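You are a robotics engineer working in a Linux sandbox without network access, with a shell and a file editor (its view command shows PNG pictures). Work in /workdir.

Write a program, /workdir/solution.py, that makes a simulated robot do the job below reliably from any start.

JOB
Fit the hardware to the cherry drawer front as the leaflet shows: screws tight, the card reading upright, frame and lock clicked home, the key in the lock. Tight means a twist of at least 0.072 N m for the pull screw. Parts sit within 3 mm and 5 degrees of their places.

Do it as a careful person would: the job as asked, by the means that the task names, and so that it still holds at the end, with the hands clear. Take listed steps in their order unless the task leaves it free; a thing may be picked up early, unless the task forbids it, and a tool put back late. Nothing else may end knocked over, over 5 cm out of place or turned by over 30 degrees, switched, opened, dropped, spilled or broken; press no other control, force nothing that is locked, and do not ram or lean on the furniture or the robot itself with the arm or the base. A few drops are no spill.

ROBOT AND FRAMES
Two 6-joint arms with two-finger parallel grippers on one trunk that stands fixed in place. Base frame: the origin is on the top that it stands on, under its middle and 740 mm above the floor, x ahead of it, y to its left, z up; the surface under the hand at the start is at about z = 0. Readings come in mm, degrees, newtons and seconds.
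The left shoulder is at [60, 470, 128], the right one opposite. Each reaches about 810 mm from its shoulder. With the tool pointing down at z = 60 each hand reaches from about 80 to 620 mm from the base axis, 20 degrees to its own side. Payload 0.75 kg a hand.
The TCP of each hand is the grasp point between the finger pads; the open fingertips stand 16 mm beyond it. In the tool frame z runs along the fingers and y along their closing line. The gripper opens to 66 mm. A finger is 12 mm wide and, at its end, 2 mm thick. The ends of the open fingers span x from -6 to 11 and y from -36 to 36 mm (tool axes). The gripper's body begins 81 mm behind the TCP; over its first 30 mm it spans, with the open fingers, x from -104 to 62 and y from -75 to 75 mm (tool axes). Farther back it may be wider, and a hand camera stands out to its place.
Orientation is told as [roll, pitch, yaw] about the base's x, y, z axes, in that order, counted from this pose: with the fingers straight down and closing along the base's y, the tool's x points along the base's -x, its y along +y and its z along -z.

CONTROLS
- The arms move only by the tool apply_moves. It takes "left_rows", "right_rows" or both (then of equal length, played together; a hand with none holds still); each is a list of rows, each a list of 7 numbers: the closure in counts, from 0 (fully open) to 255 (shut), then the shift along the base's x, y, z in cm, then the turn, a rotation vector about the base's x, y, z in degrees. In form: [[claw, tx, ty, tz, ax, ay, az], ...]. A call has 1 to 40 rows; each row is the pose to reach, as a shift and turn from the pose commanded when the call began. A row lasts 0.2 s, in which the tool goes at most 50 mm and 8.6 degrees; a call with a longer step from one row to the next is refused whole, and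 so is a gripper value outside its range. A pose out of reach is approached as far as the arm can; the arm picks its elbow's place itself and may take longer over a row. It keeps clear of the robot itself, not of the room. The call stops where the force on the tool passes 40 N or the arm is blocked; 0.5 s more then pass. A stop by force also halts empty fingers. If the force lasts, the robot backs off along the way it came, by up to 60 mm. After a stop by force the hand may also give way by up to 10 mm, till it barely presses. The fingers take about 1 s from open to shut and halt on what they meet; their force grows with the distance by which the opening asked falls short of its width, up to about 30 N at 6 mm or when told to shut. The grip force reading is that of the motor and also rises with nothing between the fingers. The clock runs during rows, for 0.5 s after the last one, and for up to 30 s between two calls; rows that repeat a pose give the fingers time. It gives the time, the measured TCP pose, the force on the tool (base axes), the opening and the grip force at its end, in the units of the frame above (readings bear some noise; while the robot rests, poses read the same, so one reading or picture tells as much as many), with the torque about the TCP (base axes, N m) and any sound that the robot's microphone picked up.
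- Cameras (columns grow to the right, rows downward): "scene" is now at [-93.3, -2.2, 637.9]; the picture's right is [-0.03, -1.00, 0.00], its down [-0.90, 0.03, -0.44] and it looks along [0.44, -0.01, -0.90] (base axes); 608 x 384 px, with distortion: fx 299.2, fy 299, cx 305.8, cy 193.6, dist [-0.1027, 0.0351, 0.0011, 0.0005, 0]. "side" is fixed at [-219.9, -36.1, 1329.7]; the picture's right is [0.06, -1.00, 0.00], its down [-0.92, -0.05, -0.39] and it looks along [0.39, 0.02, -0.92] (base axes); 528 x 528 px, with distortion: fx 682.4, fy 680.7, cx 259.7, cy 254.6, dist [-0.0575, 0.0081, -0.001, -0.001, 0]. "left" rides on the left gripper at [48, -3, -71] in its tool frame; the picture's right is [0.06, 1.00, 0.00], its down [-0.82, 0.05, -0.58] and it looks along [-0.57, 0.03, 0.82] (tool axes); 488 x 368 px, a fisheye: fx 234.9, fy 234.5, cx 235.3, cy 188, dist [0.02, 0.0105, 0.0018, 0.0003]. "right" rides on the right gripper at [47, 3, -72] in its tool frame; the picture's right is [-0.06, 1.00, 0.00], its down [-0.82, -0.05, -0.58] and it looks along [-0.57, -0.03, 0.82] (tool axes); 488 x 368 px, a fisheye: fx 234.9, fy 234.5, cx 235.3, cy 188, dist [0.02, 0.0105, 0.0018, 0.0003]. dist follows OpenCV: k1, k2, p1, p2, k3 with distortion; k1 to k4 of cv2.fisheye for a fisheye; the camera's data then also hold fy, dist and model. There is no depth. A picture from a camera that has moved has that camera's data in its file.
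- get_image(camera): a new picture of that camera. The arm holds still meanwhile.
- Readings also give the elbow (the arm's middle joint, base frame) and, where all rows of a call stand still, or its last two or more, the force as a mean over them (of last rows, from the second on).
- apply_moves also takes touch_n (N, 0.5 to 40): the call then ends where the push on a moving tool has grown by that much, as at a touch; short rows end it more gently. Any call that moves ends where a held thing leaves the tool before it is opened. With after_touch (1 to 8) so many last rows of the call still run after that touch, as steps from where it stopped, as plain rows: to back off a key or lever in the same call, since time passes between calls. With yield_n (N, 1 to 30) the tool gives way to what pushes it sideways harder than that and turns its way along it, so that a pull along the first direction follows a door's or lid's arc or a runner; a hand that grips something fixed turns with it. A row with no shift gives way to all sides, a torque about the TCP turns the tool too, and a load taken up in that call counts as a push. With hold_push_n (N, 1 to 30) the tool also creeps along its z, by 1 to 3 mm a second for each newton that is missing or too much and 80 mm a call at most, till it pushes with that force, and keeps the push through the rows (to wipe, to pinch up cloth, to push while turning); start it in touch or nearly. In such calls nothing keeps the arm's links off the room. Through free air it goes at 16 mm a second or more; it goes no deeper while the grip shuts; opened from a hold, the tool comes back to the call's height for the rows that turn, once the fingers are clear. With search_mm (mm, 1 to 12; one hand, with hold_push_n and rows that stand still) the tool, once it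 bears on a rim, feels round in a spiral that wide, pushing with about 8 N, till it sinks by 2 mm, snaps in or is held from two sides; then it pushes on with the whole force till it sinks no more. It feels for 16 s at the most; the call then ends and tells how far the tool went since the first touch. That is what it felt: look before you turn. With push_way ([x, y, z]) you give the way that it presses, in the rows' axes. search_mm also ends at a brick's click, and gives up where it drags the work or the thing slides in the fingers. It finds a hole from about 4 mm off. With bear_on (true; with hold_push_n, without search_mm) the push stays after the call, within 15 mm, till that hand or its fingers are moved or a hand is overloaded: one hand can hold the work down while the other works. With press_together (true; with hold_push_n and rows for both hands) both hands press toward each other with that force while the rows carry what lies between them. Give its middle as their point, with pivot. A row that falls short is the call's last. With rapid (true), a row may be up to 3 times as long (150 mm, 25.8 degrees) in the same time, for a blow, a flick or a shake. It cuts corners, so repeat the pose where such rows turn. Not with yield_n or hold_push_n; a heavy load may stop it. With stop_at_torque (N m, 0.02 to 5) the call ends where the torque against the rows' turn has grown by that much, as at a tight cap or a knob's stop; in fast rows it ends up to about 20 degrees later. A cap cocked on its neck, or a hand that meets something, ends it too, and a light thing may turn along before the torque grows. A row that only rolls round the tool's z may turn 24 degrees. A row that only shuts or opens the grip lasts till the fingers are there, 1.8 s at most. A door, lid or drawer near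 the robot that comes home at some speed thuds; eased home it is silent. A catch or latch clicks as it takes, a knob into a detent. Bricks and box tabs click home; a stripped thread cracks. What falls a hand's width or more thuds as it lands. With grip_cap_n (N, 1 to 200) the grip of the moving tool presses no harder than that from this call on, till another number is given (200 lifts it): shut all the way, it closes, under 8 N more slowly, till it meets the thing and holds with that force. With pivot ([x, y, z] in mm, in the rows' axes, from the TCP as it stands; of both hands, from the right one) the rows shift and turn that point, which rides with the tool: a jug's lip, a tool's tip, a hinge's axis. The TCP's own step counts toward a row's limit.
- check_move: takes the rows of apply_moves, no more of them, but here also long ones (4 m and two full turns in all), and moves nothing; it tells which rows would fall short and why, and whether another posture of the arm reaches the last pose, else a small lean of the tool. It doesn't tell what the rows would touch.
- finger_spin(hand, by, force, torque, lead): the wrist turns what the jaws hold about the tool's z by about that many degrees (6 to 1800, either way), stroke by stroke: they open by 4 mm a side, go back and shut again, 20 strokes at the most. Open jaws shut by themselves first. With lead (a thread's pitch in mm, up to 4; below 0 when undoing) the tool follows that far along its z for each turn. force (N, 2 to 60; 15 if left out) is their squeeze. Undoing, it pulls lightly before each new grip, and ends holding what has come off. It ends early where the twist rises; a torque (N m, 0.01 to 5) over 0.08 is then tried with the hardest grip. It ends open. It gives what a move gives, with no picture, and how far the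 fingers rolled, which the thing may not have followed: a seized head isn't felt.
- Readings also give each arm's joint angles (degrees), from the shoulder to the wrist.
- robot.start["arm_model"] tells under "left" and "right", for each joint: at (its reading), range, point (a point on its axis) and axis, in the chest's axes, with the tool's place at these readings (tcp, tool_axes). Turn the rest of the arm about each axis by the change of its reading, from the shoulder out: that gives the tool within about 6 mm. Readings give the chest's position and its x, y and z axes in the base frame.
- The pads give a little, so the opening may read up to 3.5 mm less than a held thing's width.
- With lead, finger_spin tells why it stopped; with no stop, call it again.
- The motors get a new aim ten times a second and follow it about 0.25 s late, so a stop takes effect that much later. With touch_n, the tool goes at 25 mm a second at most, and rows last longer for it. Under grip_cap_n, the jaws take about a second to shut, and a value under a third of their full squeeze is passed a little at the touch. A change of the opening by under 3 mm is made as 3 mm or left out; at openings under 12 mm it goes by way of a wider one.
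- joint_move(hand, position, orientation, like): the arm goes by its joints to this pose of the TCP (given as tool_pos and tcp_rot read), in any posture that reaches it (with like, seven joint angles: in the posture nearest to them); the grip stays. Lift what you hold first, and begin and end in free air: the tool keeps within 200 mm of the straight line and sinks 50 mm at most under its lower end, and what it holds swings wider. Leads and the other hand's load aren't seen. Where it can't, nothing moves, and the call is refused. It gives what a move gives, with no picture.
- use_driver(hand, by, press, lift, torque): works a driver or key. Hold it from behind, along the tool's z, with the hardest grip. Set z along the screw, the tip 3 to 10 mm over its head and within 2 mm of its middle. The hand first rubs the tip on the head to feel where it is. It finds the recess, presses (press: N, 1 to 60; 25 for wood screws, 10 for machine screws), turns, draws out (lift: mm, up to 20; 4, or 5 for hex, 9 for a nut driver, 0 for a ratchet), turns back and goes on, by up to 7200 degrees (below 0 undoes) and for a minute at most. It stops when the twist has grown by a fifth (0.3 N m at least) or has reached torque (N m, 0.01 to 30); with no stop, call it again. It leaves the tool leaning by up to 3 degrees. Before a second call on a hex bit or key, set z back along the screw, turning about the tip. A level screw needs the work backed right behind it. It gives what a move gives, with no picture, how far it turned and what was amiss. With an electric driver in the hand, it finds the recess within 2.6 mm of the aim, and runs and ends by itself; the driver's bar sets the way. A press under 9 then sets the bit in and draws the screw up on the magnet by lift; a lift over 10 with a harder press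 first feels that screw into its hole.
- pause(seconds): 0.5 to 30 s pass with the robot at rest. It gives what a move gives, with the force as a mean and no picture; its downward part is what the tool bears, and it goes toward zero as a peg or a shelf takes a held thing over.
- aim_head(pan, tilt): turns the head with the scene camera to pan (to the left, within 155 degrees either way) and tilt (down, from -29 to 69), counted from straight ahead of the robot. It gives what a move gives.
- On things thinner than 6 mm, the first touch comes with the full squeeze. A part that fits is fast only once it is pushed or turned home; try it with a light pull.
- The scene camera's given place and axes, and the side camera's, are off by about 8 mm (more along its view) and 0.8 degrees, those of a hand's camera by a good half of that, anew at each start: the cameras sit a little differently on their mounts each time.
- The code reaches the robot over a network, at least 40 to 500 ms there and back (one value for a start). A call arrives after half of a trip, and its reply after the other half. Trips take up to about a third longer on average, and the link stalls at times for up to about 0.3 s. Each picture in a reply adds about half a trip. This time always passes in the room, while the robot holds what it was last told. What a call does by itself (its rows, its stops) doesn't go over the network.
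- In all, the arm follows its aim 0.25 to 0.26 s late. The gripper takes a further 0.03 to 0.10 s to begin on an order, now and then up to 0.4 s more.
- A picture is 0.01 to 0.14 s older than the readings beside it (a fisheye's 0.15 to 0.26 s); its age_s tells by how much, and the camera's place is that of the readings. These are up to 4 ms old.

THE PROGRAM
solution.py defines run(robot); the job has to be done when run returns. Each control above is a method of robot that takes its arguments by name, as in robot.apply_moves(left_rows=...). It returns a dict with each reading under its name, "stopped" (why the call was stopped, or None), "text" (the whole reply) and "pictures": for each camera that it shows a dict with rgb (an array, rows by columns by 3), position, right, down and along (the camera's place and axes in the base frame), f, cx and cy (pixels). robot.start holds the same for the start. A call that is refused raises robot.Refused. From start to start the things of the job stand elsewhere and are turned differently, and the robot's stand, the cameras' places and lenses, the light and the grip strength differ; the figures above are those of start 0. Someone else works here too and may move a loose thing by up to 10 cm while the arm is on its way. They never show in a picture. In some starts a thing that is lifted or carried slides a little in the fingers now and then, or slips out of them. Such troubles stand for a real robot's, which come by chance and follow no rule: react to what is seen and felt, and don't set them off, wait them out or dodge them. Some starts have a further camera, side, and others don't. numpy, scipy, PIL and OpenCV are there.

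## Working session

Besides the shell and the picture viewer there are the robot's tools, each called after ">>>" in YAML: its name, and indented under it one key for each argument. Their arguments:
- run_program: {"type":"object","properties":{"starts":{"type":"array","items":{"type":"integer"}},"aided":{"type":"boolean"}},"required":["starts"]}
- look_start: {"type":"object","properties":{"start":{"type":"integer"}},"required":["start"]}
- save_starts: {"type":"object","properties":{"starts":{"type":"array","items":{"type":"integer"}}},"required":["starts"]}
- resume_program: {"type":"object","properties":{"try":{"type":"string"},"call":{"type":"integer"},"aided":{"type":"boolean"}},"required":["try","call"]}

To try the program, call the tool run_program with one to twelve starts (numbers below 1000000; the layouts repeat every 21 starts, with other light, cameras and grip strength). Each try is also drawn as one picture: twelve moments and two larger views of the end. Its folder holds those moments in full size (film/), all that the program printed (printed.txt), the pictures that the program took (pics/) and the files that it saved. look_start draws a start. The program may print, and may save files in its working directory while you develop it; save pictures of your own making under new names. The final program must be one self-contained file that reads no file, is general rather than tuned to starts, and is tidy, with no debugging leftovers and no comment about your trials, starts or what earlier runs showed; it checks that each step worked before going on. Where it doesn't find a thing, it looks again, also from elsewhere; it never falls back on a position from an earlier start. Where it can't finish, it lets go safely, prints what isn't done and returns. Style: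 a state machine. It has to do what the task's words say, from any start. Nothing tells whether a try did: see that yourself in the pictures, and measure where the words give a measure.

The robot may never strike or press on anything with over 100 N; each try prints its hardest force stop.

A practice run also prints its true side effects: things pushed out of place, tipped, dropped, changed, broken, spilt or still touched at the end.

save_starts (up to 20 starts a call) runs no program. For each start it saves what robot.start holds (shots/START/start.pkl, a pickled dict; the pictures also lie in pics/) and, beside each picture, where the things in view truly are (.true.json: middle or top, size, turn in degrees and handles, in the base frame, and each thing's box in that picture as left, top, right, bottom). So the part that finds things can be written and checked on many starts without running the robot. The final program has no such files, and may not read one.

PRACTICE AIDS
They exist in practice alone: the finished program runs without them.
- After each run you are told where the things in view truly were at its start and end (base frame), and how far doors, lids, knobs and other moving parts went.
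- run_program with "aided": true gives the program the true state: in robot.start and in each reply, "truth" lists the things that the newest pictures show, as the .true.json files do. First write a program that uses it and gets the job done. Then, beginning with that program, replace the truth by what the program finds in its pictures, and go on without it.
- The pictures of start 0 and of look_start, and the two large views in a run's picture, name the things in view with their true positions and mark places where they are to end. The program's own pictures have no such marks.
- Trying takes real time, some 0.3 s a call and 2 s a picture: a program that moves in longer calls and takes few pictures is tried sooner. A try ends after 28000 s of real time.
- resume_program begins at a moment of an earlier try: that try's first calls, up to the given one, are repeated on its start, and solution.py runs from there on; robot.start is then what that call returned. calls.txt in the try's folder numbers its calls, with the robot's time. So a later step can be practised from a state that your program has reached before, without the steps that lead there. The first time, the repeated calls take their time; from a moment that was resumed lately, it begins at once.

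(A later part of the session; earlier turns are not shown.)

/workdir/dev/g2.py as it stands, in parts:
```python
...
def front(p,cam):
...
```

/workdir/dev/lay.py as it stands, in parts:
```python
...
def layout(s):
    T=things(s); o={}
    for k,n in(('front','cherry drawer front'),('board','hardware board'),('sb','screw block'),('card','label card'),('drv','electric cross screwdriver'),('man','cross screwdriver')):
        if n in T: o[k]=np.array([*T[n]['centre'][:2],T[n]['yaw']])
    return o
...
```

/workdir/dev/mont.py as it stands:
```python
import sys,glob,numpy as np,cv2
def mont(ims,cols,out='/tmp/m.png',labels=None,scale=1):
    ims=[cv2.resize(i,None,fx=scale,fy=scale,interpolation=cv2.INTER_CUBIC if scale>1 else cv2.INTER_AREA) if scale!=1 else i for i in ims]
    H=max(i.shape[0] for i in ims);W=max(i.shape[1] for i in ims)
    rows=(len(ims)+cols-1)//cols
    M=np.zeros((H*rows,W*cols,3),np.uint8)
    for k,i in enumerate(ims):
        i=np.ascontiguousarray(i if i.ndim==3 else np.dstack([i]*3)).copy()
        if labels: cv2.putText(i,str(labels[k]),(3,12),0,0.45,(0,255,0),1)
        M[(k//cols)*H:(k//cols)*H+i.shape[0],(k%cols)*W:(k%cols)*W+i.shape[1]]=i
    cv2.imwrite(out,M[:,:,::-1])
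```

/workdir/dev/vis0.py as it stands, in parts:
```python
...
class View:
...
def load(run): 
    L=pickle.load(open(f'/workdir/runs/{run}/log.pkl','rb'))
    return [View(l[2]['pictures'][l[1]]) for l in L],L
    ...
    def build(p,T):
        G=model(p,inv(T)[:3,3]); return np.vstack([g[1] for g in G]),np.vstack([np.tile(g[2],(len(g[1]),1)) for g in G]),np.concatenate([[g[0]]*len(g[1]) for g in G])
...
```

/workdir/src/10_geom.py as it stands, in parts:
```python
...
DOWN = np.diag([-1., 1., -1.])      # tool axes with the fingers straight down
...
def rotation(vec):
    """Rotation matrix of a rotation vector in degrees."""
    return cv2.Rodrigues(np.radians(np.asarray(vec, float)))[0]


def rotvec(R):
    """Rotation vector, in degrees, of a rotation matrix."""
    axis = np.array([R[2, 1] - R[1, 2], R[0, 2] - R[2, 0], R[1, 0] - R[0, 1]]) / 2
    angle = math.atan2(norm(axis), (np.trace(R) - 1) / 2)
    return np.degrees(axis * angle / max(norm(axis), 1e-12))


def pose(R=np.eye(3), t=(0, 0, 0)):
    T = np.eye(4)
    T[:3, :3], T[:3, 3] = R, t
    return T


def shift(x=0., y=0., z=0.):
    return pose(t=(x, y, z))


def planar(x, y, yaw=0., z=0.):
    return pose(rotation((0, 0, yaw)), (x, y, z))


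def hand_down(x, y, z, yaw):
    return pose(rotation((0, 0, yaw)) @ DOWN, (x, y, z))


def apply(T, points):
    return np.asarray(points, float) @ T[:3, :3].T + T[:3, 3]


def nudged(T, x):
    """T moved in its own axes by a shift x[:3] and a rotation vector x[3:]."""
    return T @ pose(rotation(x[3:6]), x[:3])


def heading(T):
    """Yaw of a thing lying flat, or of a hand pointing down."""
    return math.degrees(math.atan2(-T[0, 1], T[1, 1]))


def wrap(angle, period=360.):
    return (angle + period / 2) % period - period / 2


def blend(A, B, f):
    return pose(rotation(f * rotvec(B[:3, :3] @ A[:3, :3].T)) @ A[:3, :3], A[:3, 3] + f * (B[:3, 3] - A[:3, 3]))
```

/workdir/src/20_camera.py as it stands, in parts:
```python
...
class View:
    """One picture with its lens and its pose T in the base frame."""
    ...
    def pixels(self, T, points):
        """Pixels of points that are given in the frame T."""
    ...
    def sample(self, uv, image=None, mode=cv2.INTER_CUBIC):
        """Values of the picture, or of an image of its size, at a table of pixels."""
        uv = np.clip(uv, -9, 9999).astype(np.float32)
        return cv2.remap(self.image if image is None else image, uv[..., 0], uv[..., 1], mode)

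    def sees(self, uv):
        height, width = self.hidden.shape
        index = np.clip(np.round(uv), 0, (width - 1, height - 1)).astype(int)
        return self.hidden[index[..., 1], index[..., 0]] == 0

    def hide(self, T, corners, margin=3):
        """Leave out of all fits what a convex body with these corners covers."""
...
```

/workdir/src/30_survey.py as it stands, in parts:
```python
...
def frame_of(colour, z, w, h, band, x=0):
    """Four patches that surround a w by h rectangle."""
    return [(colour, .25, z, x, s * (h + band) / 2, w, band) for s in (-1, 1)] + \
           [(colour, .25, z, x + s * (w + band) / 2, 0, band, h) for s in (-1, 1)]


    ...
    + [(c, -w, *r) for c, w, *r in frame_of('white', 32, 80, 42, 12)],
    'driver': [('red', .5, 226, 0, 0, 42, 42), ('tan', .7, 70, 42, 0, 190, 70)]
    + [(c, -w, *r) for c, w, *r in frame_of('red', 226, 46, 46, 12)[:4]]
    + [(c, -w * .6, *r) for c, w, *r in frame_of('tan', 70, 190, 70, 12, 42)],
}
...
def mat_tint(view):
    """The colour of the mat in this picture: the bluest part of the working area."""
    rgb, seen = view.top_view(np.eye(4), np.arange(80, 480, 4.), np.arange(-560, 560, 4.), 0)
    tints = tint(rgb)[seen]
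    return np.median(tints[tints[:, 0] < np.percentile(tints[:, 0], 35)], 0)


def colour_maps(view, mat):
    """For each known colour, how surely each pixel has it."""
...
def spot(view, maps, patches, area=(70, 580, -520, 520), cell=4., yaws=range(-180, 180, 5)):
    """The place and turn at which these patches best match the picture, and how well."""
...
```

View /tmp/m.png

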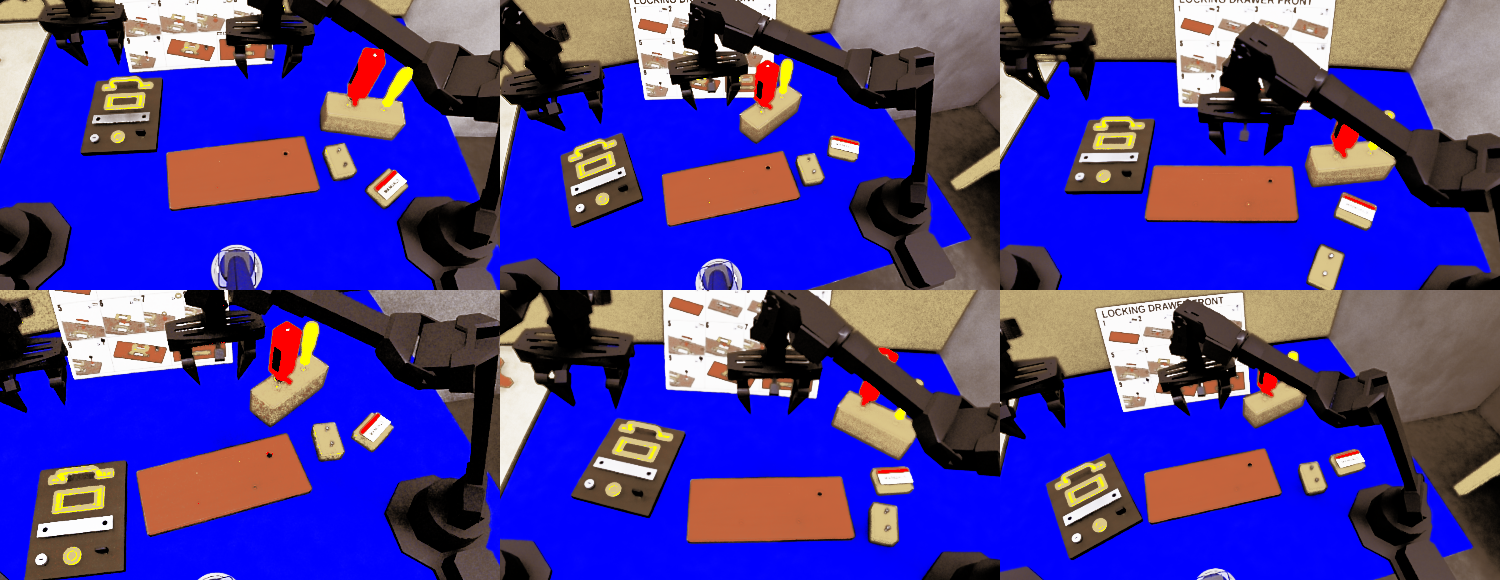

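```bash
cd /workdir; python3 - <<'E'
s=open('src/30_survey.py').read()
s=s.replace("""    'driver': [('red', .5, 226, 0, 0, 42, 42), ('tan', .7, 70, 42, 0, 190, 70)]
    + [(c, -w, *r) for c, w, *r in frame_of('red', 226, 46, 46, 12)[:4]]
    + [(c, -w * .6, *r) for c, w, *r in frame_of('tan', 70, 190, 70, 12, 42)],""","""    'driver': [('red', .3, 220, 0, 0, 36, 36), ('red', .3, 110, 0, 0, 30, 30), ('brass', .2, 180, 84, 0, 20, 20),
               ('brass', .2, 120, 84, 0, 16, 16), ('tan', .5, 70, 42, 0, 190, 70)]
    + [(c, -w / 2, *r) for c, w, *r in frame_of('red', 226, 46, 46, 12) + frame_of('tan', 70, 190, 70, 12, 42)],""")
open('src/30_survey.py','w').write(s)
E
cat > src/25_edges.py <<'E'


# An edge model is a table of points on outlines that run anticlockwise as seen from above:
# point (3), tangent (3), colour weights of inside less outside (3, all 0 for any step), and the side
# from which the edge is clean (INSIDE: the camera stands over its inner side).
ANY, DARK, BRIGHT, WARM = (0, 0, 0), (-.33, -.33, -.33), (.33, .33, .33), (.5, 0, -.5)
BOTH, INSIDE, OUTSIDE = 0, 1, -1


def edges(points, tangents, colour, side):
    return np.c_[points, tangents, np.tile([*colour, side], (len(points), 1))]


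def line(a, b, count, colour, side=BOTH):
    a, b = np.array(a, float), np.array(b, float)
    f = (np.arange(count)[:, None] + .5) / count
    return edges(a + (b - a) * (.03 + .94 * f), np.tile((b - a) / norm(b - a), (count, 1)), colour, side)


def rectangle(x, y, z, w, h, counts, colour, side=BOTH):
    corners = [(x + a * w / 2, y + b * h / 2, z) for a, b in ((-1, -1), (1, -1), (1, 1), (-1, 1))]
    return np.vstack([line(corners[i], corners[(i + 1) % 4], counts[i % 2], colour, side) for i in range(4)])


def circle(x, y, z, r, count, colour, side=BOTH, span=(0, 360)):
    a = np.radians(span[0] + (span[1] - span[0]) * (np.arange(count) + .5) / count)
    return edges(np.c_[x + r * np.cos(a), y + r * np.sin(a), np.full(count, z)],
                 np.c_[-np.sin(a), np.cos(a), np.zeros(count)], colour, side)


def moved(T, model):
    return np.c_[apply(T, model[:, :3]), model[:, 3:6] @ T[:3, :3].T, model[:, 6:]]


def box(xs, ys, zs):
    return np.array([(x, y, z) for x in xs for y in ys for z in zs], float)


def project(view, T, model):
    """The part of a model that is clean from this view, its pixels and their outward normals."""
    toward = (inv(T) @ view.T)[:2, 3] - model[:, :2]
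    inward = toward[:, 1] * model[:, 3] - toward[:, 0] * model[:, 4]
    model = model[inward * model[:, 9] >= 0]
    uv = view.pixels(T, model[:, :3])
    along = view.pixels(T, model[:, :3] + .1 * model[:, 3:6]) - uv
    along /= norm(along, axis=1)[:, None] + 1e-9
    return model, uv, np.c_[-along[:, 1], along[:, 0]]


def contrast(steps, model):
    """Strength of colour steps (..., point, 3) as each point's weights count it."""
    weights = model[:, 6:9]
    return np.where(weights.any(1), (steps * weights).sum(-1), norm(steps, axis=-1) / 1.7)


def find_edges(view, T, model, reach):
    """Look across each model edge for the picture's edge: points, pixels found, normals, found or not."""
    model, uv, normals = project(view, T, model)
    seen = view.sees(uv)
    model, uv, normals = model[seen], uv[seen], normals[seen]
    if not len(model):
        return model[:, :3], uv, normals, np.zeros(0, bool)
    offsets = np.arange(-reach - 1.5, reach + 1.51, .5)
    across = uv + normals * offsets[:, None, None]
    profile = sum(view.sample(across + k * normals[:, ::-1] * (1, -1)) for k in (-1, 0, 1)) / 3
    strength = contrast(profile[:-2] - profile[2:], model)
    middle = strength[1:-1]
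    peaks = np.where((middle >= strength[:-2]) & (middle > strength[2:]), middle, 0)
    peaks = peaks * np.exp(-.5 * (offsets[2:-2, None] / reach) ** 2)
    i, k = peaks.argmax(0), np.arange(len(model))
    a, b, c = strength[i, k], strength[i + 1, k], strength[i + 2, k]
    found = uv + normals * (offsets[i + 2] + .25 * (a - c) / np.minimum(a - 2 * b + c, -1e-6))[:, None]
    return model[:, :3], found, normals, (peaks.max(0) > 4) & view.sees(found)


def fit(pairs, T, spread, reaches=(5, 3, 2, 1.5)):
    """Fit the pose T to (view, model) pairs; spread is how far it may be off in x, y, z and their turns.
    Returns the pose and the share of the model's visible points that lie on the picture's edges."""
    x, prior = np.zeros(6), np.diag(1 / np.square(np.array(spread, float)))
    for reach in reaches:
        found = [(view, *find_edges(view, nudged(T, x), model, reach)) for view, model in pairs]
        good = np.concatenate([f[4] for f in found])
        if good.sum() < 6:
            return T, 0.

        def misses(x):
            return np.concatenate([((v.pixels(nudged(T, x), P) - uv) * n).sum(1) for v, P, uv, n, _ in found])[good]

        for _ in range(4):
            miss = misses(x)
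            J = np.stack([(misses(x + step) - miss) / .02 for step in np.eye(6) * .02], 1)
            weights = 1 / (1 + (miss / max(reach / 4, .4)) ** 2) / max(reach / 3, .6) ** 2
            x = x - np.linalg.solve(J.T * weights @ J + prior, J.T * weights @ miss + prior @ x)
    return nudged(T, x), float((abs(misses(x)) < .9).sum() / len(good))


def spaced(limit, step):
    count = int(round(limit / step))
    return np.arange(-count, count + 1) * float(step)


def search(pairs, T, xs, ys, zs=(0,), yaws=(0,), blur=2.5):
    """Try all these shifts and turns of T, and return the one whose edges match best."""
    shifts, best = box(xs, ys, zs), (-np.inf, T)
    smooth = [cv2.GaussianBlur(view.image, (0, 0), blur) for view, _ in pairs]
    for yaw in yaws:
        turned, score = T @ planar(0, 0, yaw), 0
        for (view, model), image in zip(pairs, smooth):
            model, _, normals = project(view, turned, model)
            uv = view.pixels(turned, model[:, :3] + shifts[:, None])
            inner, outer = (view.sample(uv + s * blur * normals, image, cv2.INTER_LINEAR) for s in (-1, 1))
            score = score + (np.tanh(contrast(inner - outer, model) / 25) * view.sees(uv)).sum(1)
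        if score.max() > best[0]:
            best = (score.max(), turned @ shift(*shifts[score.argmax()]))
    return best[1]
E
cat > src/40_models.py <<'E'


# ---------------------------------------------------------------- shapes (mm)

TIP = 16            # the fingertips stand this far beyond the TCP
TOP = 19            # face of the drawer front; its frame has x toward the lock and y toward its top edge
PULL_ROW, CARD_ROW, LOCK_X, SCREW_X = -34, 32, 115, 60


def finger_edges(width):
    parts = []
    for s in (-1, 1):
        y = s * (width / 2 - .06)
        near, far, outer = np.array([4.83, y, TIP]), np.array([-4.83, y, TIP]), np.array([4.83, y + s * 1.92, TIP])
        for a, b, count in ((near, far, 8), (far, far + 40 * np.array([-.369, s * .103, -1]), 20),
                            (outer + 25 * np.array([.199, s * .431, -1]), outer, 14)):
            parts.append(line(*(a, b)[::s], count, DARK))
    return np.vstack(parts)


def finger_bodies(width):
    """Corners of convex bodies that hold the fingers, in tool axes."""
    slices = ((TIP, -5, 5, 0, 2), (-14, -16, 11, 3, 15), (-45, -28, 20, 5, 38), (-75, -34, 26, 5, 55))
    rings = [[box((x0, x1), (s * (width / 2 + y0), s * (width / 2 + y1)), (z,)) for z, x0, x1, y0, y1 in slices]
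             for s in (-1, 1)]
    return [np.vstack(r[i:i + 2]) for r in rings for i in range(3)]


def front_edges(fitted=()):
    """The drawer front's outline, and those of its holes and recesses that are still open."""
    parts = [rectangle(0, 0, TOP, 340, 144, (56, 20), WARM)]
    if 'plate' not in fitted:
        parts += [rectangle(0, PULL_ROW, TOP, 151.4, 29.6, (16, 6), DARK, INSIDE)]
        parts += [circle(s * SCREW_X, PULL_ROW, TOP - 1.2, 5.2, 14, DARK) for s in (-1, 1)]
    if 'card' not in fitted:
        parts += [rectangle(0, CARD_ROW, TOP, 77.6, 39.5, (12, 8), DARK, INSIDE)]
    if 'frame' not in fitted:
        parts += [circle(s * 47, CARD_ROW, TOP, 2.5, 10, DARK) for s in (-1, 1)]
    if 'ring' not in fitted:
        parts += [circle(LOCK_X, CARD_ROW, TOP, 15.75, 20, DARK, INSIDE)]
        parts += [circle(LOCK_X, CARD_ROW, TOP - 1.2, 9.6, 7, DARK, BOTH, (a - 50, a + 50)) for a in (0, 180)]
        parts += [line((LOCK_X + s * 4, CARD_ROW + s * 8.1, TOP - 1.2), (LOCK_X - s * 4, CARD_ROW + s * 8.1, TOP - 1.2),
                       4, DARK) for s in (-1, 1)]
    return np.vstack(parts)
E
cat > src/50_arm.py <<'E'


# ---------------------------------------------------------------- arms

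JOINTS = [0, 1, 3, 4, 5, 6]                     # the readings' third joint is fixed
PLAY = np.array([.1, .75, .25, .12, .15, .1])   # degrees by which each joint's friction lets it trail its aim


class Trouble(Exception):
    """A step did not work."""


class Arm:
    """One arm: its kinematics, its newest readings and its moves."""

    def __init__(self, robot, side):
        model, chest = robot.start['arm_model'][side], np.array(robot.start['chest position'])
        self.robot, self.side, self.claw, self.sounds = robot, side, 0, ''
        self.zero = np.array(model['at'])[JOINTS]
        self.points = np.array(model['point'])[JOINTS] + chest
        self.axes = np.array(model['axis'])[JOINTS]
        self.axes /= norm(self.axes, axis=1)[:, None]
        u, _, vt = np.linalg.svd(np.array(model['tool_axes']).T)
        self.tool = pose(u @ vt, model['tcp'] + chest)
        self.shoulder = self.points[0, :2]
        self.mount = np.eye(4)      # from the hand camera's given pose to its true one
        self.read(robot.start)

    def read(self, reply):
        roll, pitch, yaw = reply[self.side + '_tcp_rot']
        R = rotation((0, 0, yaw)) @ rotation((0, pitch, 0)) @ rotation((roll, 0, 0)) @ DOWN
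        self.T = pose(R, reply[self.side + '_tool_pos'])
        self.q = self.solve(self.T, np.array(reply[self.side + '_joint angles'])[JOINTS])
        self.width = reply[self.side + '_grip_width']
        self.reply = reply

    def forward(self, q):
        """The tool's pose at these joint angles, and its change for a degree of each."""
        T, axes, points = np.eye(4), [], []
        for axis, point, angle in zip(self.axes, self.points, q - self.zero):
            axes.append(T[:3, :3] @ axis)
            points.append(apply(T, point))
            R = rotation(axis * angle)
            T = T @ pose(R, point - R @ point)
        T = T @ self.tool
        return T, np.vstack([np.radians(np.cross(axes, T[:3, 3] - points)).T, np.transpose(axes)])

    def solve(self, goal, q):
        for _ in range(15):
            T, J = self.forward(q)
            error = np.r_[goal[:3, 3] - T[:3, 3], rotvec(goal[:3, :3] @ T[:3, :3].T)]
            if norm(error) < .01:
                break
            step = np.linalg.solve(J.T @ J + 1e-4 * np.eye(6), J.T @ error)
            q = q + step / max(1, abs(step).max() / 20)
        return q

    def reach(self, T):
        return norm(T[:2, 3] - self.shoulder)

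    def spare(self, T):
        """How much farther out the hand could point down at this height."""
        return math.sqrt(max(606 ** 2 - (T[2, 3] + 72) ** 2, 0)) - self.reach(T)

    def spin(self, T):
        """The last joint's angle for a hand that points down at T."""
        x, y = T[:2, 3] - self.shoulder
        return wrap(heading(T) - math.degrees(math.atan2(y, x)))

    def stretch(self, A, B, step):
        """Poses from A to B, slow at both ends, turning the way that the last joint can."""
        turn = wrap(heading(B) - heading(A))
        turn += 360 * round((self.spin(B) - self.spin(A) - turn) / 360)
        level = pose(rotation((0, 0, -turn)) @ B[:3, :3], B[:3, 3])
        count = int(1.5 * max(norm(B[:3, 3] - A[:3, 3]) / step, abs(turn) / 7.5,
                              norm(rotvec(level[:3, :3] @ A[:3, :3].T)) / 5)) + 2
        poses = []
        for f in np.arange(1, count + 1) / count:
            f = f * f * (3 - 2 * f)
            T = blend(A, level, f)
            poses.append(pose(rotation((0, 0, turn * f)) @ T[:3, :3], T[:3, 3]))
        return poses

    def aims(self, poses):
        """What to command so that the tool follows these poses: each joint is led by its friction's
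        share, and eased back at the end so that it stays put."""
        q, lead, aims = self.q, np.zeros(6), []
        for T in poses:
            ahead = self.solve(T, q)
            q, lead = ahead, np.clip(lead + 6 * (ahead - q), -PLAY, PLAY)
            aims.append(self.forward(q + lead)[0])
        return aims + [aims[-1], poses[-1]]

    def go(self, *goals, step=36):
        poses = [self.T]
        for goal in goals:
            poses += self.stretch(poses[-1], goal, step)
        if play({self: self.aims(poses[1:])}):
            raise Trouble(f'the {self.side} arm was stopped: {self.reply["stopped"]}')

    def settle(self, goal, within=.7, height=1., tries=4):
        """Correct the hand's pose till its readings are near the goal."""
        for _ in range(tries):
            error = goal[:3, 3] - self.T[:3, 3]
            if norm(error[:2]) < within and abs(error[2]) < height and norm(rotvec(goal[:3, :3] @ self.T[:3, :3].T)) < .7:
                break
            self.go(goal, step=12)

    def grip(self, width, **options):
        self.claw = int(np.clip(round((66 - width) / .259), 0, 255))
        play({self: [self.T] * 2}, **options)

    def look(self):
        """A picture from the hand's camera, with the fingers left out."""
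        view = View(self.robot.get_image(camera=self.side)['pictures'][self.side], self.mount)
        for body in finger_bodies(self.width):
            view.hide(self.T, body, 4)
        return view


def play(aims, **options):
    """Send lists of poses, counted from each arm's present pose, as rows. Returns why it was stopped."""
    last = {arm: arm.T for arm in aims}
    length = max(len(poses) for poses in aims.values())
    for start in range(0, length, 40):
        rows = {}
        for arm, poses in aims.items():
            part = (poses + [poses[-1]] * length)[start:min(start + 40, length)]
            A, last[arm] = last[arm], part[-1]
            rows[arm.side + '_rows'] = [[arm.claw, *((T[:3, 3] - A[:3, 3]) / 10).tolist(),
                                         *rotvec(T[:3, :3] @ A[:3, :3].T).tolist()] for T in part]
        reply = arm.robot.apply_moves(**rows, **options)
        for arm in aims:
            arm.read(reply)
        if reply['stopped']:
            return reply['stopped']
    return None
E
cat > /tmp/a.py <<'E'
import sys,pickle,time,glob; sys.path.insert(0,'/workdir/dev')
exec(''.join(open(f).read() for f in sorted(glob.glob('src/[1-5]*.py'))))
for run in('007_start0','007_start4'):
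    L=pickle.load(open(f'runs/{run}/log.pkl','rb'))
    for h,ii in(('left',range(0,5)),('right',range(10,15))):
      for use in((0,1,2,3,4),(0,3),(0,2)):
        pairs=[]; t0=time.time()
        for i in [ii[k] for k in use]:
            o=L[i][3]; r,p,y=o[h+'_tcp_rot']; T=pose(rotation((0,0,y))@rotation((0,p,0))@rotation((r,0,0))@DOWN,o[h+'_tool_pos'])
            v=View(L[i][2]['pictures'][h]); v.T=inv(T)@v.T; pairs.append((v,finger_edges(o[h+'_grip_width'])))
        T=search(pairs,np.eye(4),spaced(16,2),spaced(12,2),spaced(18,3),blur=3)
        T2,q=fit(pairs,T,(10,10,10,.4,.4,.4),(8,5,3,2,1.5))
        print(run,h,[L[ii[k]][3][h+'_grip_width'] for k in use],T[:3,3],T2[:3,3].round(2),rotvec(T2[:3,:3]).round(2),round(q,2),'%.1f'%(time.time()-t0))
E
python3 /tmp/a.py
```

```text
007_start0 left [66.0, 53.0, 40.0, 27.0, 13.9] [ 2. -2. 15.] [ 2.01 -2.69 14.26] [0.27 0.1  0.79] 0.92 0.2
007_start0 left [66.0, 27.0] [ 2. -2. 12.] [ 2.06 -2.76 14.12] [0.19 0.07 0.68] 0.98 0.1
007_start0 left [66.0, 40.0] [ 2. -2. 15.] [ 2.01 -2.76 14.14] [0.16 0.05 0.66] 0.96 0.1
007_start0 right [66.0, 53.0, 40.0, 27.0, 13.9] [14.  0. -6.] [13.97  0.33 -5.5 ] [-0.49  0.35 -0.18] 0.96 0.2
007_start0 right [66.0, 27.0] [14.  0. -6.] [13.88  0.25 -5.46] [-0.52  0.37 -0.13] 0.92 0.1
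007_start0 right [66.0, 40.0] [14.  0. -6.] [13.88  0.5  -5.53] [-0.18  0.28  0.06] 0.96 0.1
007_start4 left [65.9, 52.9, 39.9, 27.1, 14.1] [ 4. -2. -3.] [ 4.8  -1.21 -3.77] [0.48 0.03 0.2 ] 0.97 0.2
007_start4 left [65.9, 27.1] [ 4. -2. -3.] [ 4.72 -1.22 -3.61] [ 0.52 -0.02  0.22] 0.95 0.1
007_start4 left [65.9, 39.9] [ 4. -2. -3.] [ 4.84 -1.11 -3.84] [0.64 0.04 0.34] 0.96 0.1
007_start4 right [65.9, 52.9, 39.9, 27.1, 14.1] [ 6. -6. -3.] [ 5.18 -6.37 -0.75] [-0.64 -0.22 -0.17] 0.81 0.2
007_start4 right [65.9, 27.1] [ 6. -6. -3.] [ 5.21 -6.89 -0.45] [-1.02 -0.09 -0.57] 0.88 0.1
007_start4 right [65.9, 39.9] [ 6. -6. -3.] [ 5.2  -6.35 -0.65] [-0.52 -0.24 -0.07] 0.99 0.1
```

```bash
cd /workdir; python3 - <<'E'
s=open('src/50_arm.py').read()
s=s.replace("""        self.mount = np.eye(4)      # from the hand camera's given pose to its true one
""","""        self.mount = np.eye(4)      # from the hand camera's given pose to its true one
        self.eye = inv(pose()) 
""").replace("""        self.eye = inv(pose()) 
        self.read(robot.start)
""","""        self.read(robot.start)
        self.eye = inv(self.T) @ View(robot.start['pictures'][side]).T      # the camera in tool axes
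""")
s=s.replace("""        for body in finger_bodies(self.width):
            view.hide(self.T, body, 4)
        return view
""","""        self.T = view.T @ inv(self.eye)
        self.q = self.solve(self.T, self.q)
        for body in finger_bodies(self.width) if hide else ():
            view.hide(self.T, body, 4)
        return view

    def calibrate(self):
        \"\"\"Find how the camera really sits on the hand, from the fingers at two openings.\"\"\"
        pairs = []
        for width in (66, 42):
            self.grip(width)
            view = self.look(hide=False)
            view.T = self.eye
            pairs.append((view, finger_edges(self.width)))
        T = search(pairs, np.eye(4), spaced(20, 2), spaced(16, 2), spaced(24, 3), blur=3)
        T, match = fit(pairs, T, (10, 10, 10, .4, .4, .4), (8, 5, 3, 2, 1.5))
        if match < .6:
            raise Trouble(f'the {self.side} camera does not show the fingers clearly')
        self.mount = self.mount @ inv(self.eye) @ inv(T) @ self.eye
        self.eye = inv(T) @ self.eye

    def vantage(self, point, yaw, height):
        \"\"\"A hand pose, this high over a point, from which the camera sees it clear of the fingers.\"\"\"
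        T = hand_down(*point[:2], point[2] + height, yaw) @ shift((height + 71) * .3 - 48)
        T[:2, 3] -= (T[:2, 3] - self.shoulder) / self.reach(T) * max(0, 30 - self.spare(T))
        return T
""").replace("def look(self):","def look(self, hide=True):")
open('src/50_arm.py','w').write(s)
E
cat > src/60_turn.py <<'E'


# ---------------------------------------------------------------- planning the front's turn

# Footprints (x, y, width, depth) of what stands round the front.
FOOTPRINTS = {'board': (0, 0, 190, 240), 'screws': (0, 0, 50, 80), 'card': (0, 0, 80, 60), 'driver': (42, 0, 190, 70)}
TRUNK_RADIUS = 62
PUSH_POINTS = {'left': (-110, 78), 'right': (95, -78)}      # where the fingers push, in the front's frame


def on_front(states, point):
    """Where a point of the front lies for front states (..., [x, y, yaw])."""
    c, s = np.cos(np.radians(states[..., 2])), np.sin(np.radians(states[..., 2]))
    return states[..., :2] + np.stack([c * point[0] - s * point[1], s * point[0] + c * point[1]], -1)


def overreach(states, left, right):
    """How far the worst of the front's working points lies beyond easy reach of the arm that serves it."""
    needs = ((left, (LOCK_X, CARD_ROW), 555), (left, (0, PULL_ROW), 550), (right, (0, CARD_ROW), 560),
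             (right, (SCREW_X, PULL_ROW), 500), (right, (-SCREW_X, PULL_ROW), 500))
    return np.max([norm(on_front(states, p) - arm.shoulder, axis=-1) - limit for arm, p, limit in needs], 0)


def plan_turn(places, left, right):
    """The best way to swing the front's lock end forward between two fingers that push its long sides.
    While it turns they can also shift it sideways. Returns its states [x, y, yaw] along the way."""
    start = np.array([*places['front'][:2, 3], heading(places['front'])])
    rim = [apply(places[name], rectangle(x, y, 0, w, h, (w // 14, h // 14), ANY)[:, :3])
           for name, (x, y, w, h) in FOOTPRINTS.items() if name in places]
    rim = np.vstack(rim + [circle(0, 0, 0, TRUNK_RADIUS, 16, ANY)[:, :3]])[:, :2]
    drifts = np.repeat(box(*[spaced(100, 25)] * 3), 6, axis=1)
    best = (np.inf, None)
    for goal in np.arange(max(start[2] + 6, -24), max(start[2] + 7, 13), 6):
        yaws = np.linspace(start[2], goal, 19)
        sideways = np.radians((yaws[1:] + yaws[:-1]) / 2)
        steps = drifts[..., None] * np.c_[-np.sin(sideways), np.cos(sideways)] * np.radians(yaws[1] - yaws[0])
        centres = start[:2] + np.cumsum(np.concatenate([0 * steps[:, :1], steps], 1), 1)
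        states = np.concatenate([centres, np.broadcast_to(yaws[:, None], (len(centres), 19, 1))], -1)
        away = rim - centres[:, :, None]
        c, s = np.cos(np.radians(yaws))[:, None], np.sin(np.radians(yaws))[:, None]
        gap = np.maximum(abs(c * away[..., 0] + s * away[..., 1]) - 170, abs(c * away[..., 1] - s * away[..., 0]) - 72)
        hands = {arm: on_front(states, PUSH_POINTS[arm.side]) for arm in (left, right)}
        cost = (overreach(states[:, -1], left, right) + .5 * np.maximum(14 - gap.min(-1), 0).sum(-1)
                + .02 * abs(drifts).mean(-1)
                + sum(np.maximum(norm(p - arm.shoulder, axis=-1) - 570, 0).max(-1) for arm, p in hands.items())
                + np.maximum(115 - norm(hands[right] - places['driver'][:2, 3], axis=-1), 0).max(-1))
        if cost.min() < best[0]:
            best = (cost.min(), states[cost.argmin()])
    return best[1]
E
cat > /tmp/a.py <<'E'
import sys,pickle,time,glob; sys.path.insert(0,'/workdir/dev')
from lay import layout,box as bx
from mont import mont
exec(''.join(open(f).read() for f in sorted(glob.glob('src/[1-6]*.py'))))
class A:
    def __init__(s,n,y): s.side=n; s.shoulder=np.array([60,y])
l,r=A('left',470),A('right',-470); ims=[]
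for s in range(20):
    st=pickle.load(open(f'shots/{s}/start.pkl','rb')); v=View(st['pictures']['scene']); o=layout(s); maps=colour_maps(v,mat_tint(v))
    P={n:planar(*o[k]) if k in o else None for n,k in(('front','front'),('board','board'),('screws','sb'),('card','card'),('driver','drv'))}
    D=P['front']@inv(spot(v,maps,LOOKS['front'])[1]); D=shift(*(P['front']-spot(v,maps,LOOKS['front'])[1])[:3,3])
    for n in P:
        if P[n] is None: P[n]=D@spot(v,maps,LOOKS[n])[1]
    t0=time.time(); S=plan_turn(P,l,r); k=.32; im=np.full((200,300,3),40,np.uint8)
    px=lambda P:np.round(np.c_[150-np.atleast_2d(P)[:,1]*k,195-np.atleast_2d(P)[:,0]*k]).astype(np.int32)
    for n,(x,y,w,h) in FOOTPRINTS.items(): cv2.fillPoly(im,[px(bx(apply(P[n],(x,y,0)),w,h,heading(P[n])))],(150,150,150))
    cv2.circle(im,(150,195),17,(150,150,150),-1)
    for q in S[::2]: cv2.polylines(im,[px(bx(q,340,144,q[2]))],True,(200,110,70))
    for a in PUSH_POINTS.values(): cv2.polylines(im,[px(on_front(S,a))],False,(0,255,0))
    print(s,S[-1].round(),overreach(S[-1],l,r).round(),norm(on_front(S,PUSH_POINTS['right'])-P['driver'][:2,3],axis=1).min().round(),end=' | '); ims.append(im)
print(time.time()-t0)
mont(ims,5,labels=range(20))
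E
python3 /tmp/a.py
```

```text
0 [256.  -4.  -6.] -3.0 196.0 | 1 [252.  -7.  -6.] -3.0 216.0 | 2 [272.  -7.   0.] 8.0 230.0 | 3 [259. -12.   6.] 4.0 203.0 | 4 [263. -13.   0.] 5.0 194.0 | 5 [265. -11.   0.] 4.0 198.0 | 6 [256. -11.   0.] 1.0 126.0 | 7 [265. -11.   6.] 8.0 186.0 | 8 [258.  -2.  -6.] -3.0 204.0 | 9 [261.  -2.  -6.] -1.0 137.0 | 10 [256.  -5.  -6.] -2.0 170.0 | 11 [267. -11.   0.] 5.0 203.0 | 12 [264. -12.   0.] 5.0 133.0 | 13 [272. -12.   6.] 10.0 172.0 | 14 [270. -14.   6.] 11.0 190.0 | 15 [262.  -8.   0.] 2.0 227.0 | 16 [265. -10.   6.] 8.0 165.0 | 17 [261. -13.   6.] 6.0 230.0 | 18 [267. -15.  12.] 13.0 196.0 | 19 [264.  -8.   0.] 2.0 195.0 | 0.23051118850708008
```

View /tmp/m.png

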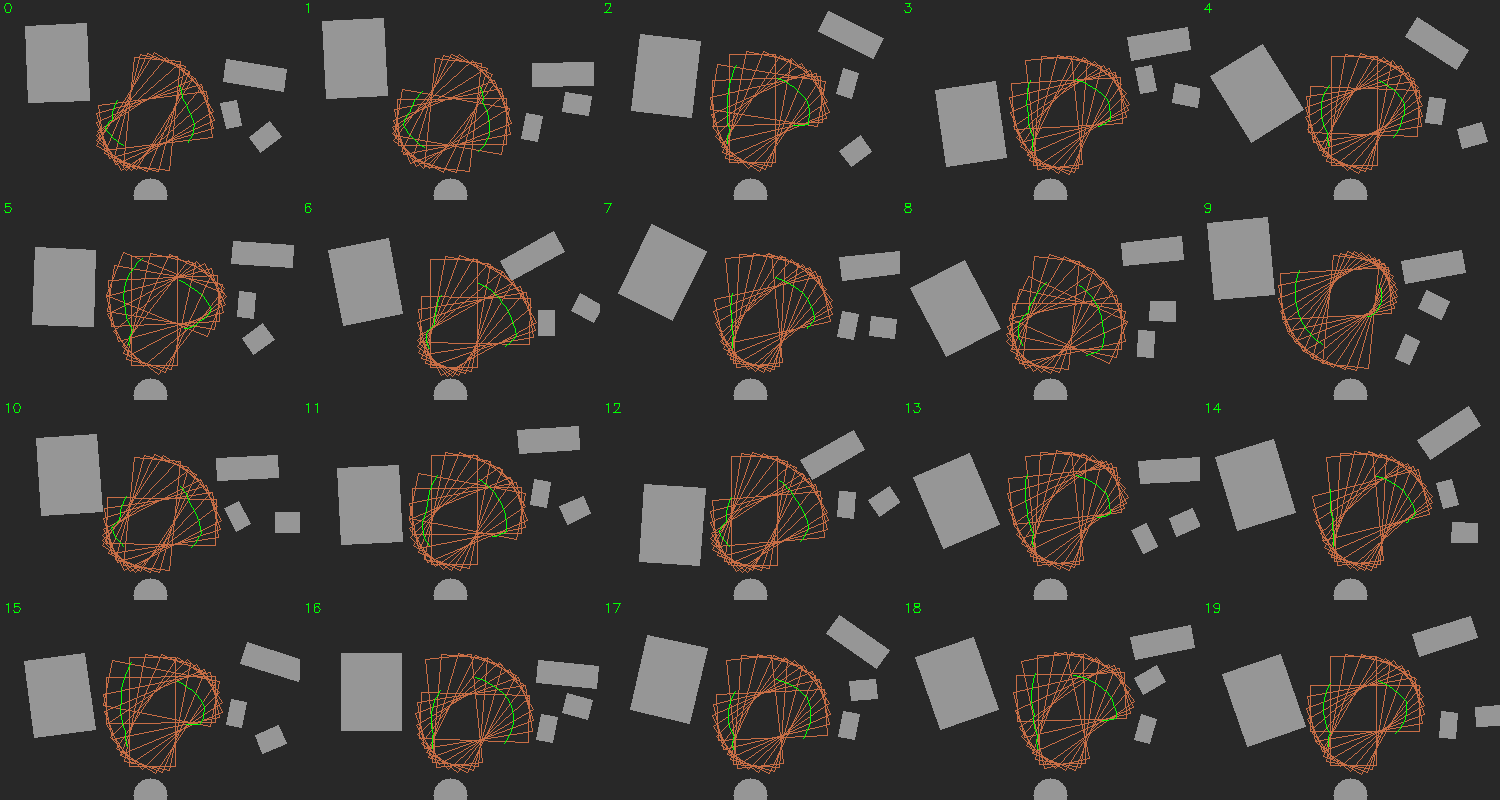

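```bash
cd /workdir; cat > src/70_job.py <<'E'


# ---------------------------------------------------------------- the job

ROUGH = (20, 20, 12, 3, 3, 4)       # how far off a thing's pose may be at a hand's first look
NEAR = (4, 4, 3, .6, .6, 1)         # and after the hand has come closer


class Job:
    """The state machine. Each state is a method that returns the name of the next one."""

    def __init__(self, robot):
        self.robot = robot
        self.left, self.right = Arm(robot, 'left'), Arm(robot, 'right')
        self.places = {}        # newest pose of each thing on the table
        self.fitted = []        # parts that are on the front

    # ---- looking

    def park(self, *arms):
        """Raise these hands and swing them aside, out of the head camera's view."""
        for arm in arms:
            side = np.sign(arm.shoulder[1])
            home = hand_down(240, 470 * side, 285, 0)
            if norm(arm.T[:3, 3] - home[:3, 3]) > 30:
                up = hand_down(*arm.T[:2, 3], max(arm.T[2, 3], 110), heading(arm.T))
                high = hand_down(min(up[0, 3], 250), side * max(side * up[1, 3], 130), 270, heading(arm.T))
                arm.go(up, high, home, step=48)

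    def survey(self, *names):
        """Find these things with the head camera."""
        self.park(self.right, self.left)
        missing = list(names)
        for pan, tilt in ((0, 60), (-25, 55), (25, 55)):
            self.robot.aim_head(pan=pan, tilt=tilt)
            view = View(self.robot.get_image(camera='scene')['pictures']['scene'])
            maps = colour_maps(view, mat_tint(view))
            for name in list(missing):
                _, T = spot(view, maps, LOOKS[name])
                x, y = T[:2, 3]
                score, T = spot(view, maps, LOOKS[name], (x - 220, x + 220, y - 220, y + 220), 2.5,
                                heading(T) + spaced(4, 1))
                if score > .4:
                    self.places[name] = T
                    missing.remove(name)
            if not missing:
                return
        raise Trouble('could not find: ' + ', '.join(missing))

    def locate(self, arm, name, model, wide=False, view=None):
        """Measure a thing's pose with a hand's camera, starting from where it was last seen."""
        pairs, T = [(view or arm.look(), model)], self.places[name]
        if wide:
            T = search([(pairs[0][0], model[::2])], T, spaced(45, 3), spaced(45, 3), yaws=spaced(6, 2))
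            T, match = fit(pairs, T, ROUGH, (10, 7, 5, 3, 2, 1.5))
        else:
            T = search([(pairs[0][0], model[::2])], T, spaced(9, 1.5), spaced(9, 1.5), blur=2)
            T, match = fit(pairs, T, NEAR)
        if match < .5:
            raise Trouble(f'the {name} is not where it was')
        self.places[name] = T
        return T

    # ---- states

    def prepare(self):
        self.park(self.right, self.left)
        for arm in (self.left, self.right):
            arm.calibrate()
        return 'turn_front'

    def turn_front(self):
        """Swing the front round on the mat till both arms reach the places that they serve."""
        self.survey(*LOOKS)
        seen = self.places['front']
        states = plan_turn(self.places, self.left, self.right)
        paths = {}
        for arm, yaw in ((self.left, 0), (self.right, 180)):
            x, y = PUSH_POINTS[arm.side]
            self.places['front'] = seen
            arm.grip(0)
            above = arm.vantage(apply(seen, (x * .8, y * .3, TOP)), yaw, 140)
            arm.go(hand_down(240, np.sign(y) * 230, 240, yaw), above, step=48)
            front = self.locate(arm, 'front', front_edges(), wide=True)
            off = front[:3, 3] - seen[:3, 3]
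            height = apply(front, (x, y, 7 + TIP))[2]
            paths[arm] = [hand_down(*p + off[:2], height, yaw) for p in on_front(states, (x, y - np.sign(y) * 4))]
            beside = hand_down(*apply(front, (x, y + np.sign(y) * 16, 0))[:2], height, yaw)
            arm.go(shift(z=45) @ beside)
            arm.settle(shift(z=45) @ beside, 2, 2)
            arm.go(beside, step=20)
        rows = {arm: arm.aims([blend(A, B, f) for A, B in zip([arm.T] + path, path) for f in (.5, 1)])
                for arm, path in paths.items()}
        if play(rows):
            raise Trouble('the front did not slide')
        for arm in paths:
            back = 12 * np.sign(PUSH_POINTS[arm.side][1]) * planar(*states[-1])[:3, 1]
            arm.go(shift(*back) @ arm.T, shift(*back[:2], 80) @ arm.T)
        self.survey('front')
        print(states[-1].round(), self.places['front'][:2, 3], heading(self.places['front']))
        return 'done'

    def run(self, state='prepare'):
        while state != 'done':
            state = self.step(state)

    def step(self, state):
        return getattr(self, state)()


def run(robot):
    Job(robot).run()
E
cat > dev/wrap.py <<'E'


# ================= dev wrapper (never in the final program)
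import pickle,glob,os,traceback,time
np.set_printoptions(precision=2,suppress=True,linewidth=160)
class Spy:
    def __init__(s,r): s.r=r; s.start=r.start; s.Refused=r.Refused; s.n=0; s.t=r.start.get('time_s',0); s.truth={}; s.log=open('log.txt','w'); s.pic=None
    def __getattr__(s,k):
        f=getattr(s.r,k)
        def g(**kw):
            o=f(**kw); s.n+=1; s.t=o.get('time_s',s.t)
            for t in o.get('truth') or []:
                if isinstance(t,dict): s.truth[t['name']]=t
            extra=[l for l in o.get('text','').split('\n') if not l.startswith(('time_s','left_','right_','chest','head pan','left joints','right joints','taken','truth'))]
            hs=[h for h in('left','right') if h+'_rows' in kw or kw.get('hand')==h]
            s.log.write(f"{s.n} {s.t} {k} {[(a,b) for a,b in kw.items() if 'rows' not in a]} "+' '.join(f"{h[0]} {o.get(h+'_tool_pos')} {o.get(h+'_tcp_rot')} F{o.get(h+'_contact_force')} w{o.get(h+'_grip_width')} g{o.get(h+'_grasp_force')}" for h in hs)+f" {o.get('stopped') or ''} {extra if extra else ''}\n"); s.log.flush()
            return o
        return g
SPY=None; NF=[0]
_fit=fit
def fit(pairs,T,spread,*a,**k):
    T2,m=_fit(pairs,T,spread,*a,**k); NF[0]+=1; v,M=pairs[-1]
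    who=sys._getframe(1).f_code.co_name
    SPY.log.write(f"   fit{NF[0]} {who} match {m:.2f} d {(inv(T)@T2)[:3,3]} {rotvec((inv(T)@T2)[:3,:3])} at {T2[:3,3]} yaw {heading(T2):.2f} tilt {np.degrees(T2[:2,2])}\n")
    pickle.dump((who,[(dict(v.__dict__,image=v.image.astype(np.uint8)),M) for v,M in pairs],T,spread,T2,m),open(f'fit{NF[0]:03d}.pkl','wb'))
    return T2,m
import sys
def _state(j):
    return {k:({a:b for a,b in v.__dict__.items() if a!='robot'} if isinstance(v,Arm) else v) for k,v in j.__dict__.items() if k!='robot'}
_step=Job.step
def _st(j,state):
    SPY.log.write(f'=== {state} after call {SPY.n} t={SPY.t}\n'); pickle.dump((state,SPY.t,SPY.n,_state(j)),open(f'state_{SPY.n:04d}.pkl','wb'))
    if state in STOP: return 'done'
    return _step(j,state)
Job.step=_st
def run(robot):
    global SPY
    SPY=Spy(robot); t=robot.start.get('time_s',0); t0=time.time()
    if RESUME and t>0:
        state,_,n,d=pickle.loads(RESUME); SPY.n=n
        j=Job.__new__(Job); j.robot=SPY
        for k,v in d.items():
            if k in('left','right'):
                a=Arm.__new__(Arm); a.__dict__.update(v); a.robot=SPY; v=a
            setattr(j,k,v)
        for a in(j.left,j.right): a.read(SPY.pause(seconds=.5))
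        exec(PATCH)
        j.run(FIRST or state)
    else: Job(SPY).run()
    SPY.log.write('real %.0f s\n'%(time.time()-t0)); SPY.log.close()
E
cat > build.py <<'E'
"""build.py [final] | [stop=a,b] [resume=runs/x/state_NNNN.pkl] [first=state] [extra=file] [patch=code]"""
import sys,glob
a=dict((x.split('=',1)+[''])[:2] for x in sys.argv[1:])
s=''.join(open(f).read() for f in sorted(glob.glob('/workdir/src/*.py')))
if 'final' not in a:
    if 'extra' in a: s+='\n'+open(a['extra']).read()
    s+='\nSTOP=%r; FIRST=%r; PATCH=%r; RESUME=%r\n'%(a.get('stop','').split(','),a.get('first'),a.get('patch',''),open(a['resume'],'rb').read() if 'resume' in a else None)+open('/workdir/dev/wrap.py').read()
open('/workdir/solution.py','w').write(s); compile(s,'solution.py','exec')
E
cat > dev/lib.py <<'E'
import sys,pickle,time,glob,os; sys.path.insert(0,'/workdir/dev')
from mont import mont
exec(''.join(open(f).read() for f in sorted(glob.glob('/workdir/src/*.py'))))
np.set_printoptions(precision=2,suppress=True,linewidth=170)
def rundir(r): return glob.glob(f'/workdir/runs/{int(r):03d}_*')[0]
def loadfit(r,n):
    who,ps,T,spread,T2,m=pickle.load(open(f'{rundir(r)}/fit{n:03d}.pkl','rb')); pairs=[]
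    for d,M in ps:
        v=View.__new__(View); v.__dict__.update(d); v.image=v.image.astype(np.float32); pairs.append((v,M))
    return pairs,T,spread,T2,m
def draw(v,T,M,sc=1.5,gamma=1,mask=True):
    im=(255*(v.image/255)**gamma).astype(np.uint8)
    im=cv2.resize(im,None,fx=sc,fy=sc,interpolation=cv2.INTER_CUBIC)
    if mask:
        c,_=cv2.findContours(cv2.resize(v.hidden,None,fx=sc,fy=sc,interpolation=0),cv2.RETR_LIST,cv2.CHAIN_APPROX_NONE); cv2.drawContours(im,c,-1,(0,200,255),1)
    if M is not None:
        P,uv,n,ok=find_edges(v,T,M,1.5)
        if len(P):
            p=v.pixels(T,P); ok=ok&(abs(((p-uv)*n).sum(1))<.9)
            for q,o in zip((p+.5)*sc-.5,ok): cv2.circle(im,(int(round(q[0])),int(round(q[1]))),1,(0,255,0) if o else (255,0,255),-1)
    return im
def crop(im,c,w,h,sc):
    x,y=int(c[0]*sc),int(c[1]*sc); w=int(w*sc);h=int(h*sc)
    return np.pad(im,((h,h),(w,w),(0,0)))[y+h//2:y+h//2+h,x+w//2:x+w//2+w]
E
cat > dev/show.py <<'E'
"""show.py run n n n ... [sc=1] [cols=3] [crop=x,y,w,h] [raw=1] [g=gamma]"""
from lib import *
a=dict(x.split('=') for x in sys.argv[1:] if '=' in x); ns=[x for x in sys.argv[1:] if '=' not in x]; sc=float(a.get('sc',1)); ims=[]; lab=[]
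for n in ns[1:]:
    r,n=n.split(':') if ':' in n else (ns[0],n)
    pairs,T,sp,T2,m=loadfit(r,int(n)); v,M=pairs[-1]; im=draw(v,T2,None if 'raw' in a else M,sc,float(a.get('g',1)),'raw' not in a)
    if 'crop' in a: x,y,w,h=map(float,a['crop'].split(',')); im=crop(im,(x,y),w,h,sc)
    ims.append(im); lab.append('%s:%s %.2f'%(r,n,m))
mont(ims,int(a.get('cols',3)),labels=lab)
E
python3 build.py
```

```text
(no output)
```

>>> run_program:
  starts: [0]

```text
start 0: the program ran to its end; ended at 77 s after 31 calls; force stops 0; side effects: none; picture: runs/013_start0/film.png
truly, at the start (base frame, mm): cherry drawer front middle [232.0, -15.0, 10.0], turned -83.0 degrees; pull backplate middle [387.0, 289.0, 26.0], turned -88.0 degrees; drawer pull middle [503.0, 293.0, 31.0], turned -88.0 degrees; label card middle [183.0, -358.0, 31.0], turned -52.0 degrees; lock ring middle [328.0, 288.0, 26.0], turned -88.0 degrees; drawer key middle [331.0, 228.0, 25.0], turned -88.0 degrees; pull screw middle [234.0, -257.0, 32.0], turned -78.0 degrees; pull screw middle [273.0, -249.0, 32.0], turned -78.0 degrees; card frame middle [448.0, 291.0, 16.0], turned -88.0 degrees; drawer lock middle [326.0, 348.0, 16.0], turned -88.0 degrees; hardware board middle [413.0, 290.0, 14.0], turned -88.0 degrees; electric cross screwdriver middle [382.0, -285.0, 159.0], turned -99.0 degrees; way bar (green end pushed in: it drives in; red: o middle [377.0, -284.0, 108.0], slid to 5.0 (shut -5.0, open 5.0); electric cross screwdriver shaft middle [383.0, -285.0, 55.0], turned to -0.0 degrees (shut 0.0, open 360.0); screw block middle [253.0, -253.0, 15.0], turned -78.0 degrees; cross screwdriver middle [370.0, -367.0, 101.0], turned -99.0 degrees
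truly, at the end (base frame, mm): cherry drawer front middle [247.0, 9.0, 10.0], turned -5.0 degrees; pull backplate middle [387.0, 289.0, 26.0], turned -88.0 degrees; drawer pull middle [503.0, 293.0, 31.0], turned -88.0 degrees; label card middle [183.0, -358.0, 31.0], turned -52.0 degrees; lock ring middle [328.0, 288.0, 26.0], turned -88.0 degrees; drawer key middle [331.0, 228.0, 25.0], turned -88.0 degrees; pull screw middle [234.0, -257.0, 32.0], turned -78.0 degrees; pull screw middle [273.0, -249.0, 32.0], turned -78.0 degrees; card frame middle [448.0, 291.0, 16.0], turned -88.0 degrees; drawer lock middle [326.0, 348.0, 16.0], turned -88.0 degrees; cross screwdriver middle [370.0, -367.0, 101.0], turned -99.0 degrees; electric cross screwdriver middle [382.0, -285.0, 159.0], turned -99.0 degrees; way bar (green end pushed in: it drives in; red: o middle [377.0, -284.0, 108.0], slid to 5.0 (shut -5.0, open 5.0); card rest middle [183.0, -358.0, 15.0], turned -52.0 degrees; tool block middle [376.0, -327.0, 35.0], turned -99.0 degrees; electric cross screwdriver shaft middle [383.0, -285.0, 55.0], turned to -0.0 degrees (shut 0.0, open 360.0)
truly, parts that move: way bar (green end pushed in: it drives in; red: o slides from -5 (shut) to 5 (open) mm: 5 at the start, 5 to 5 on the way, 5 at the end; electric cross screwdriver shaft turns from 0 (shut) to 360 (open) degrees: -0 at the start, -0 to -0 on the way, -0 at the end
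[259.  -4.  -6.] [264.5   0. ] -6.000000000000001
```

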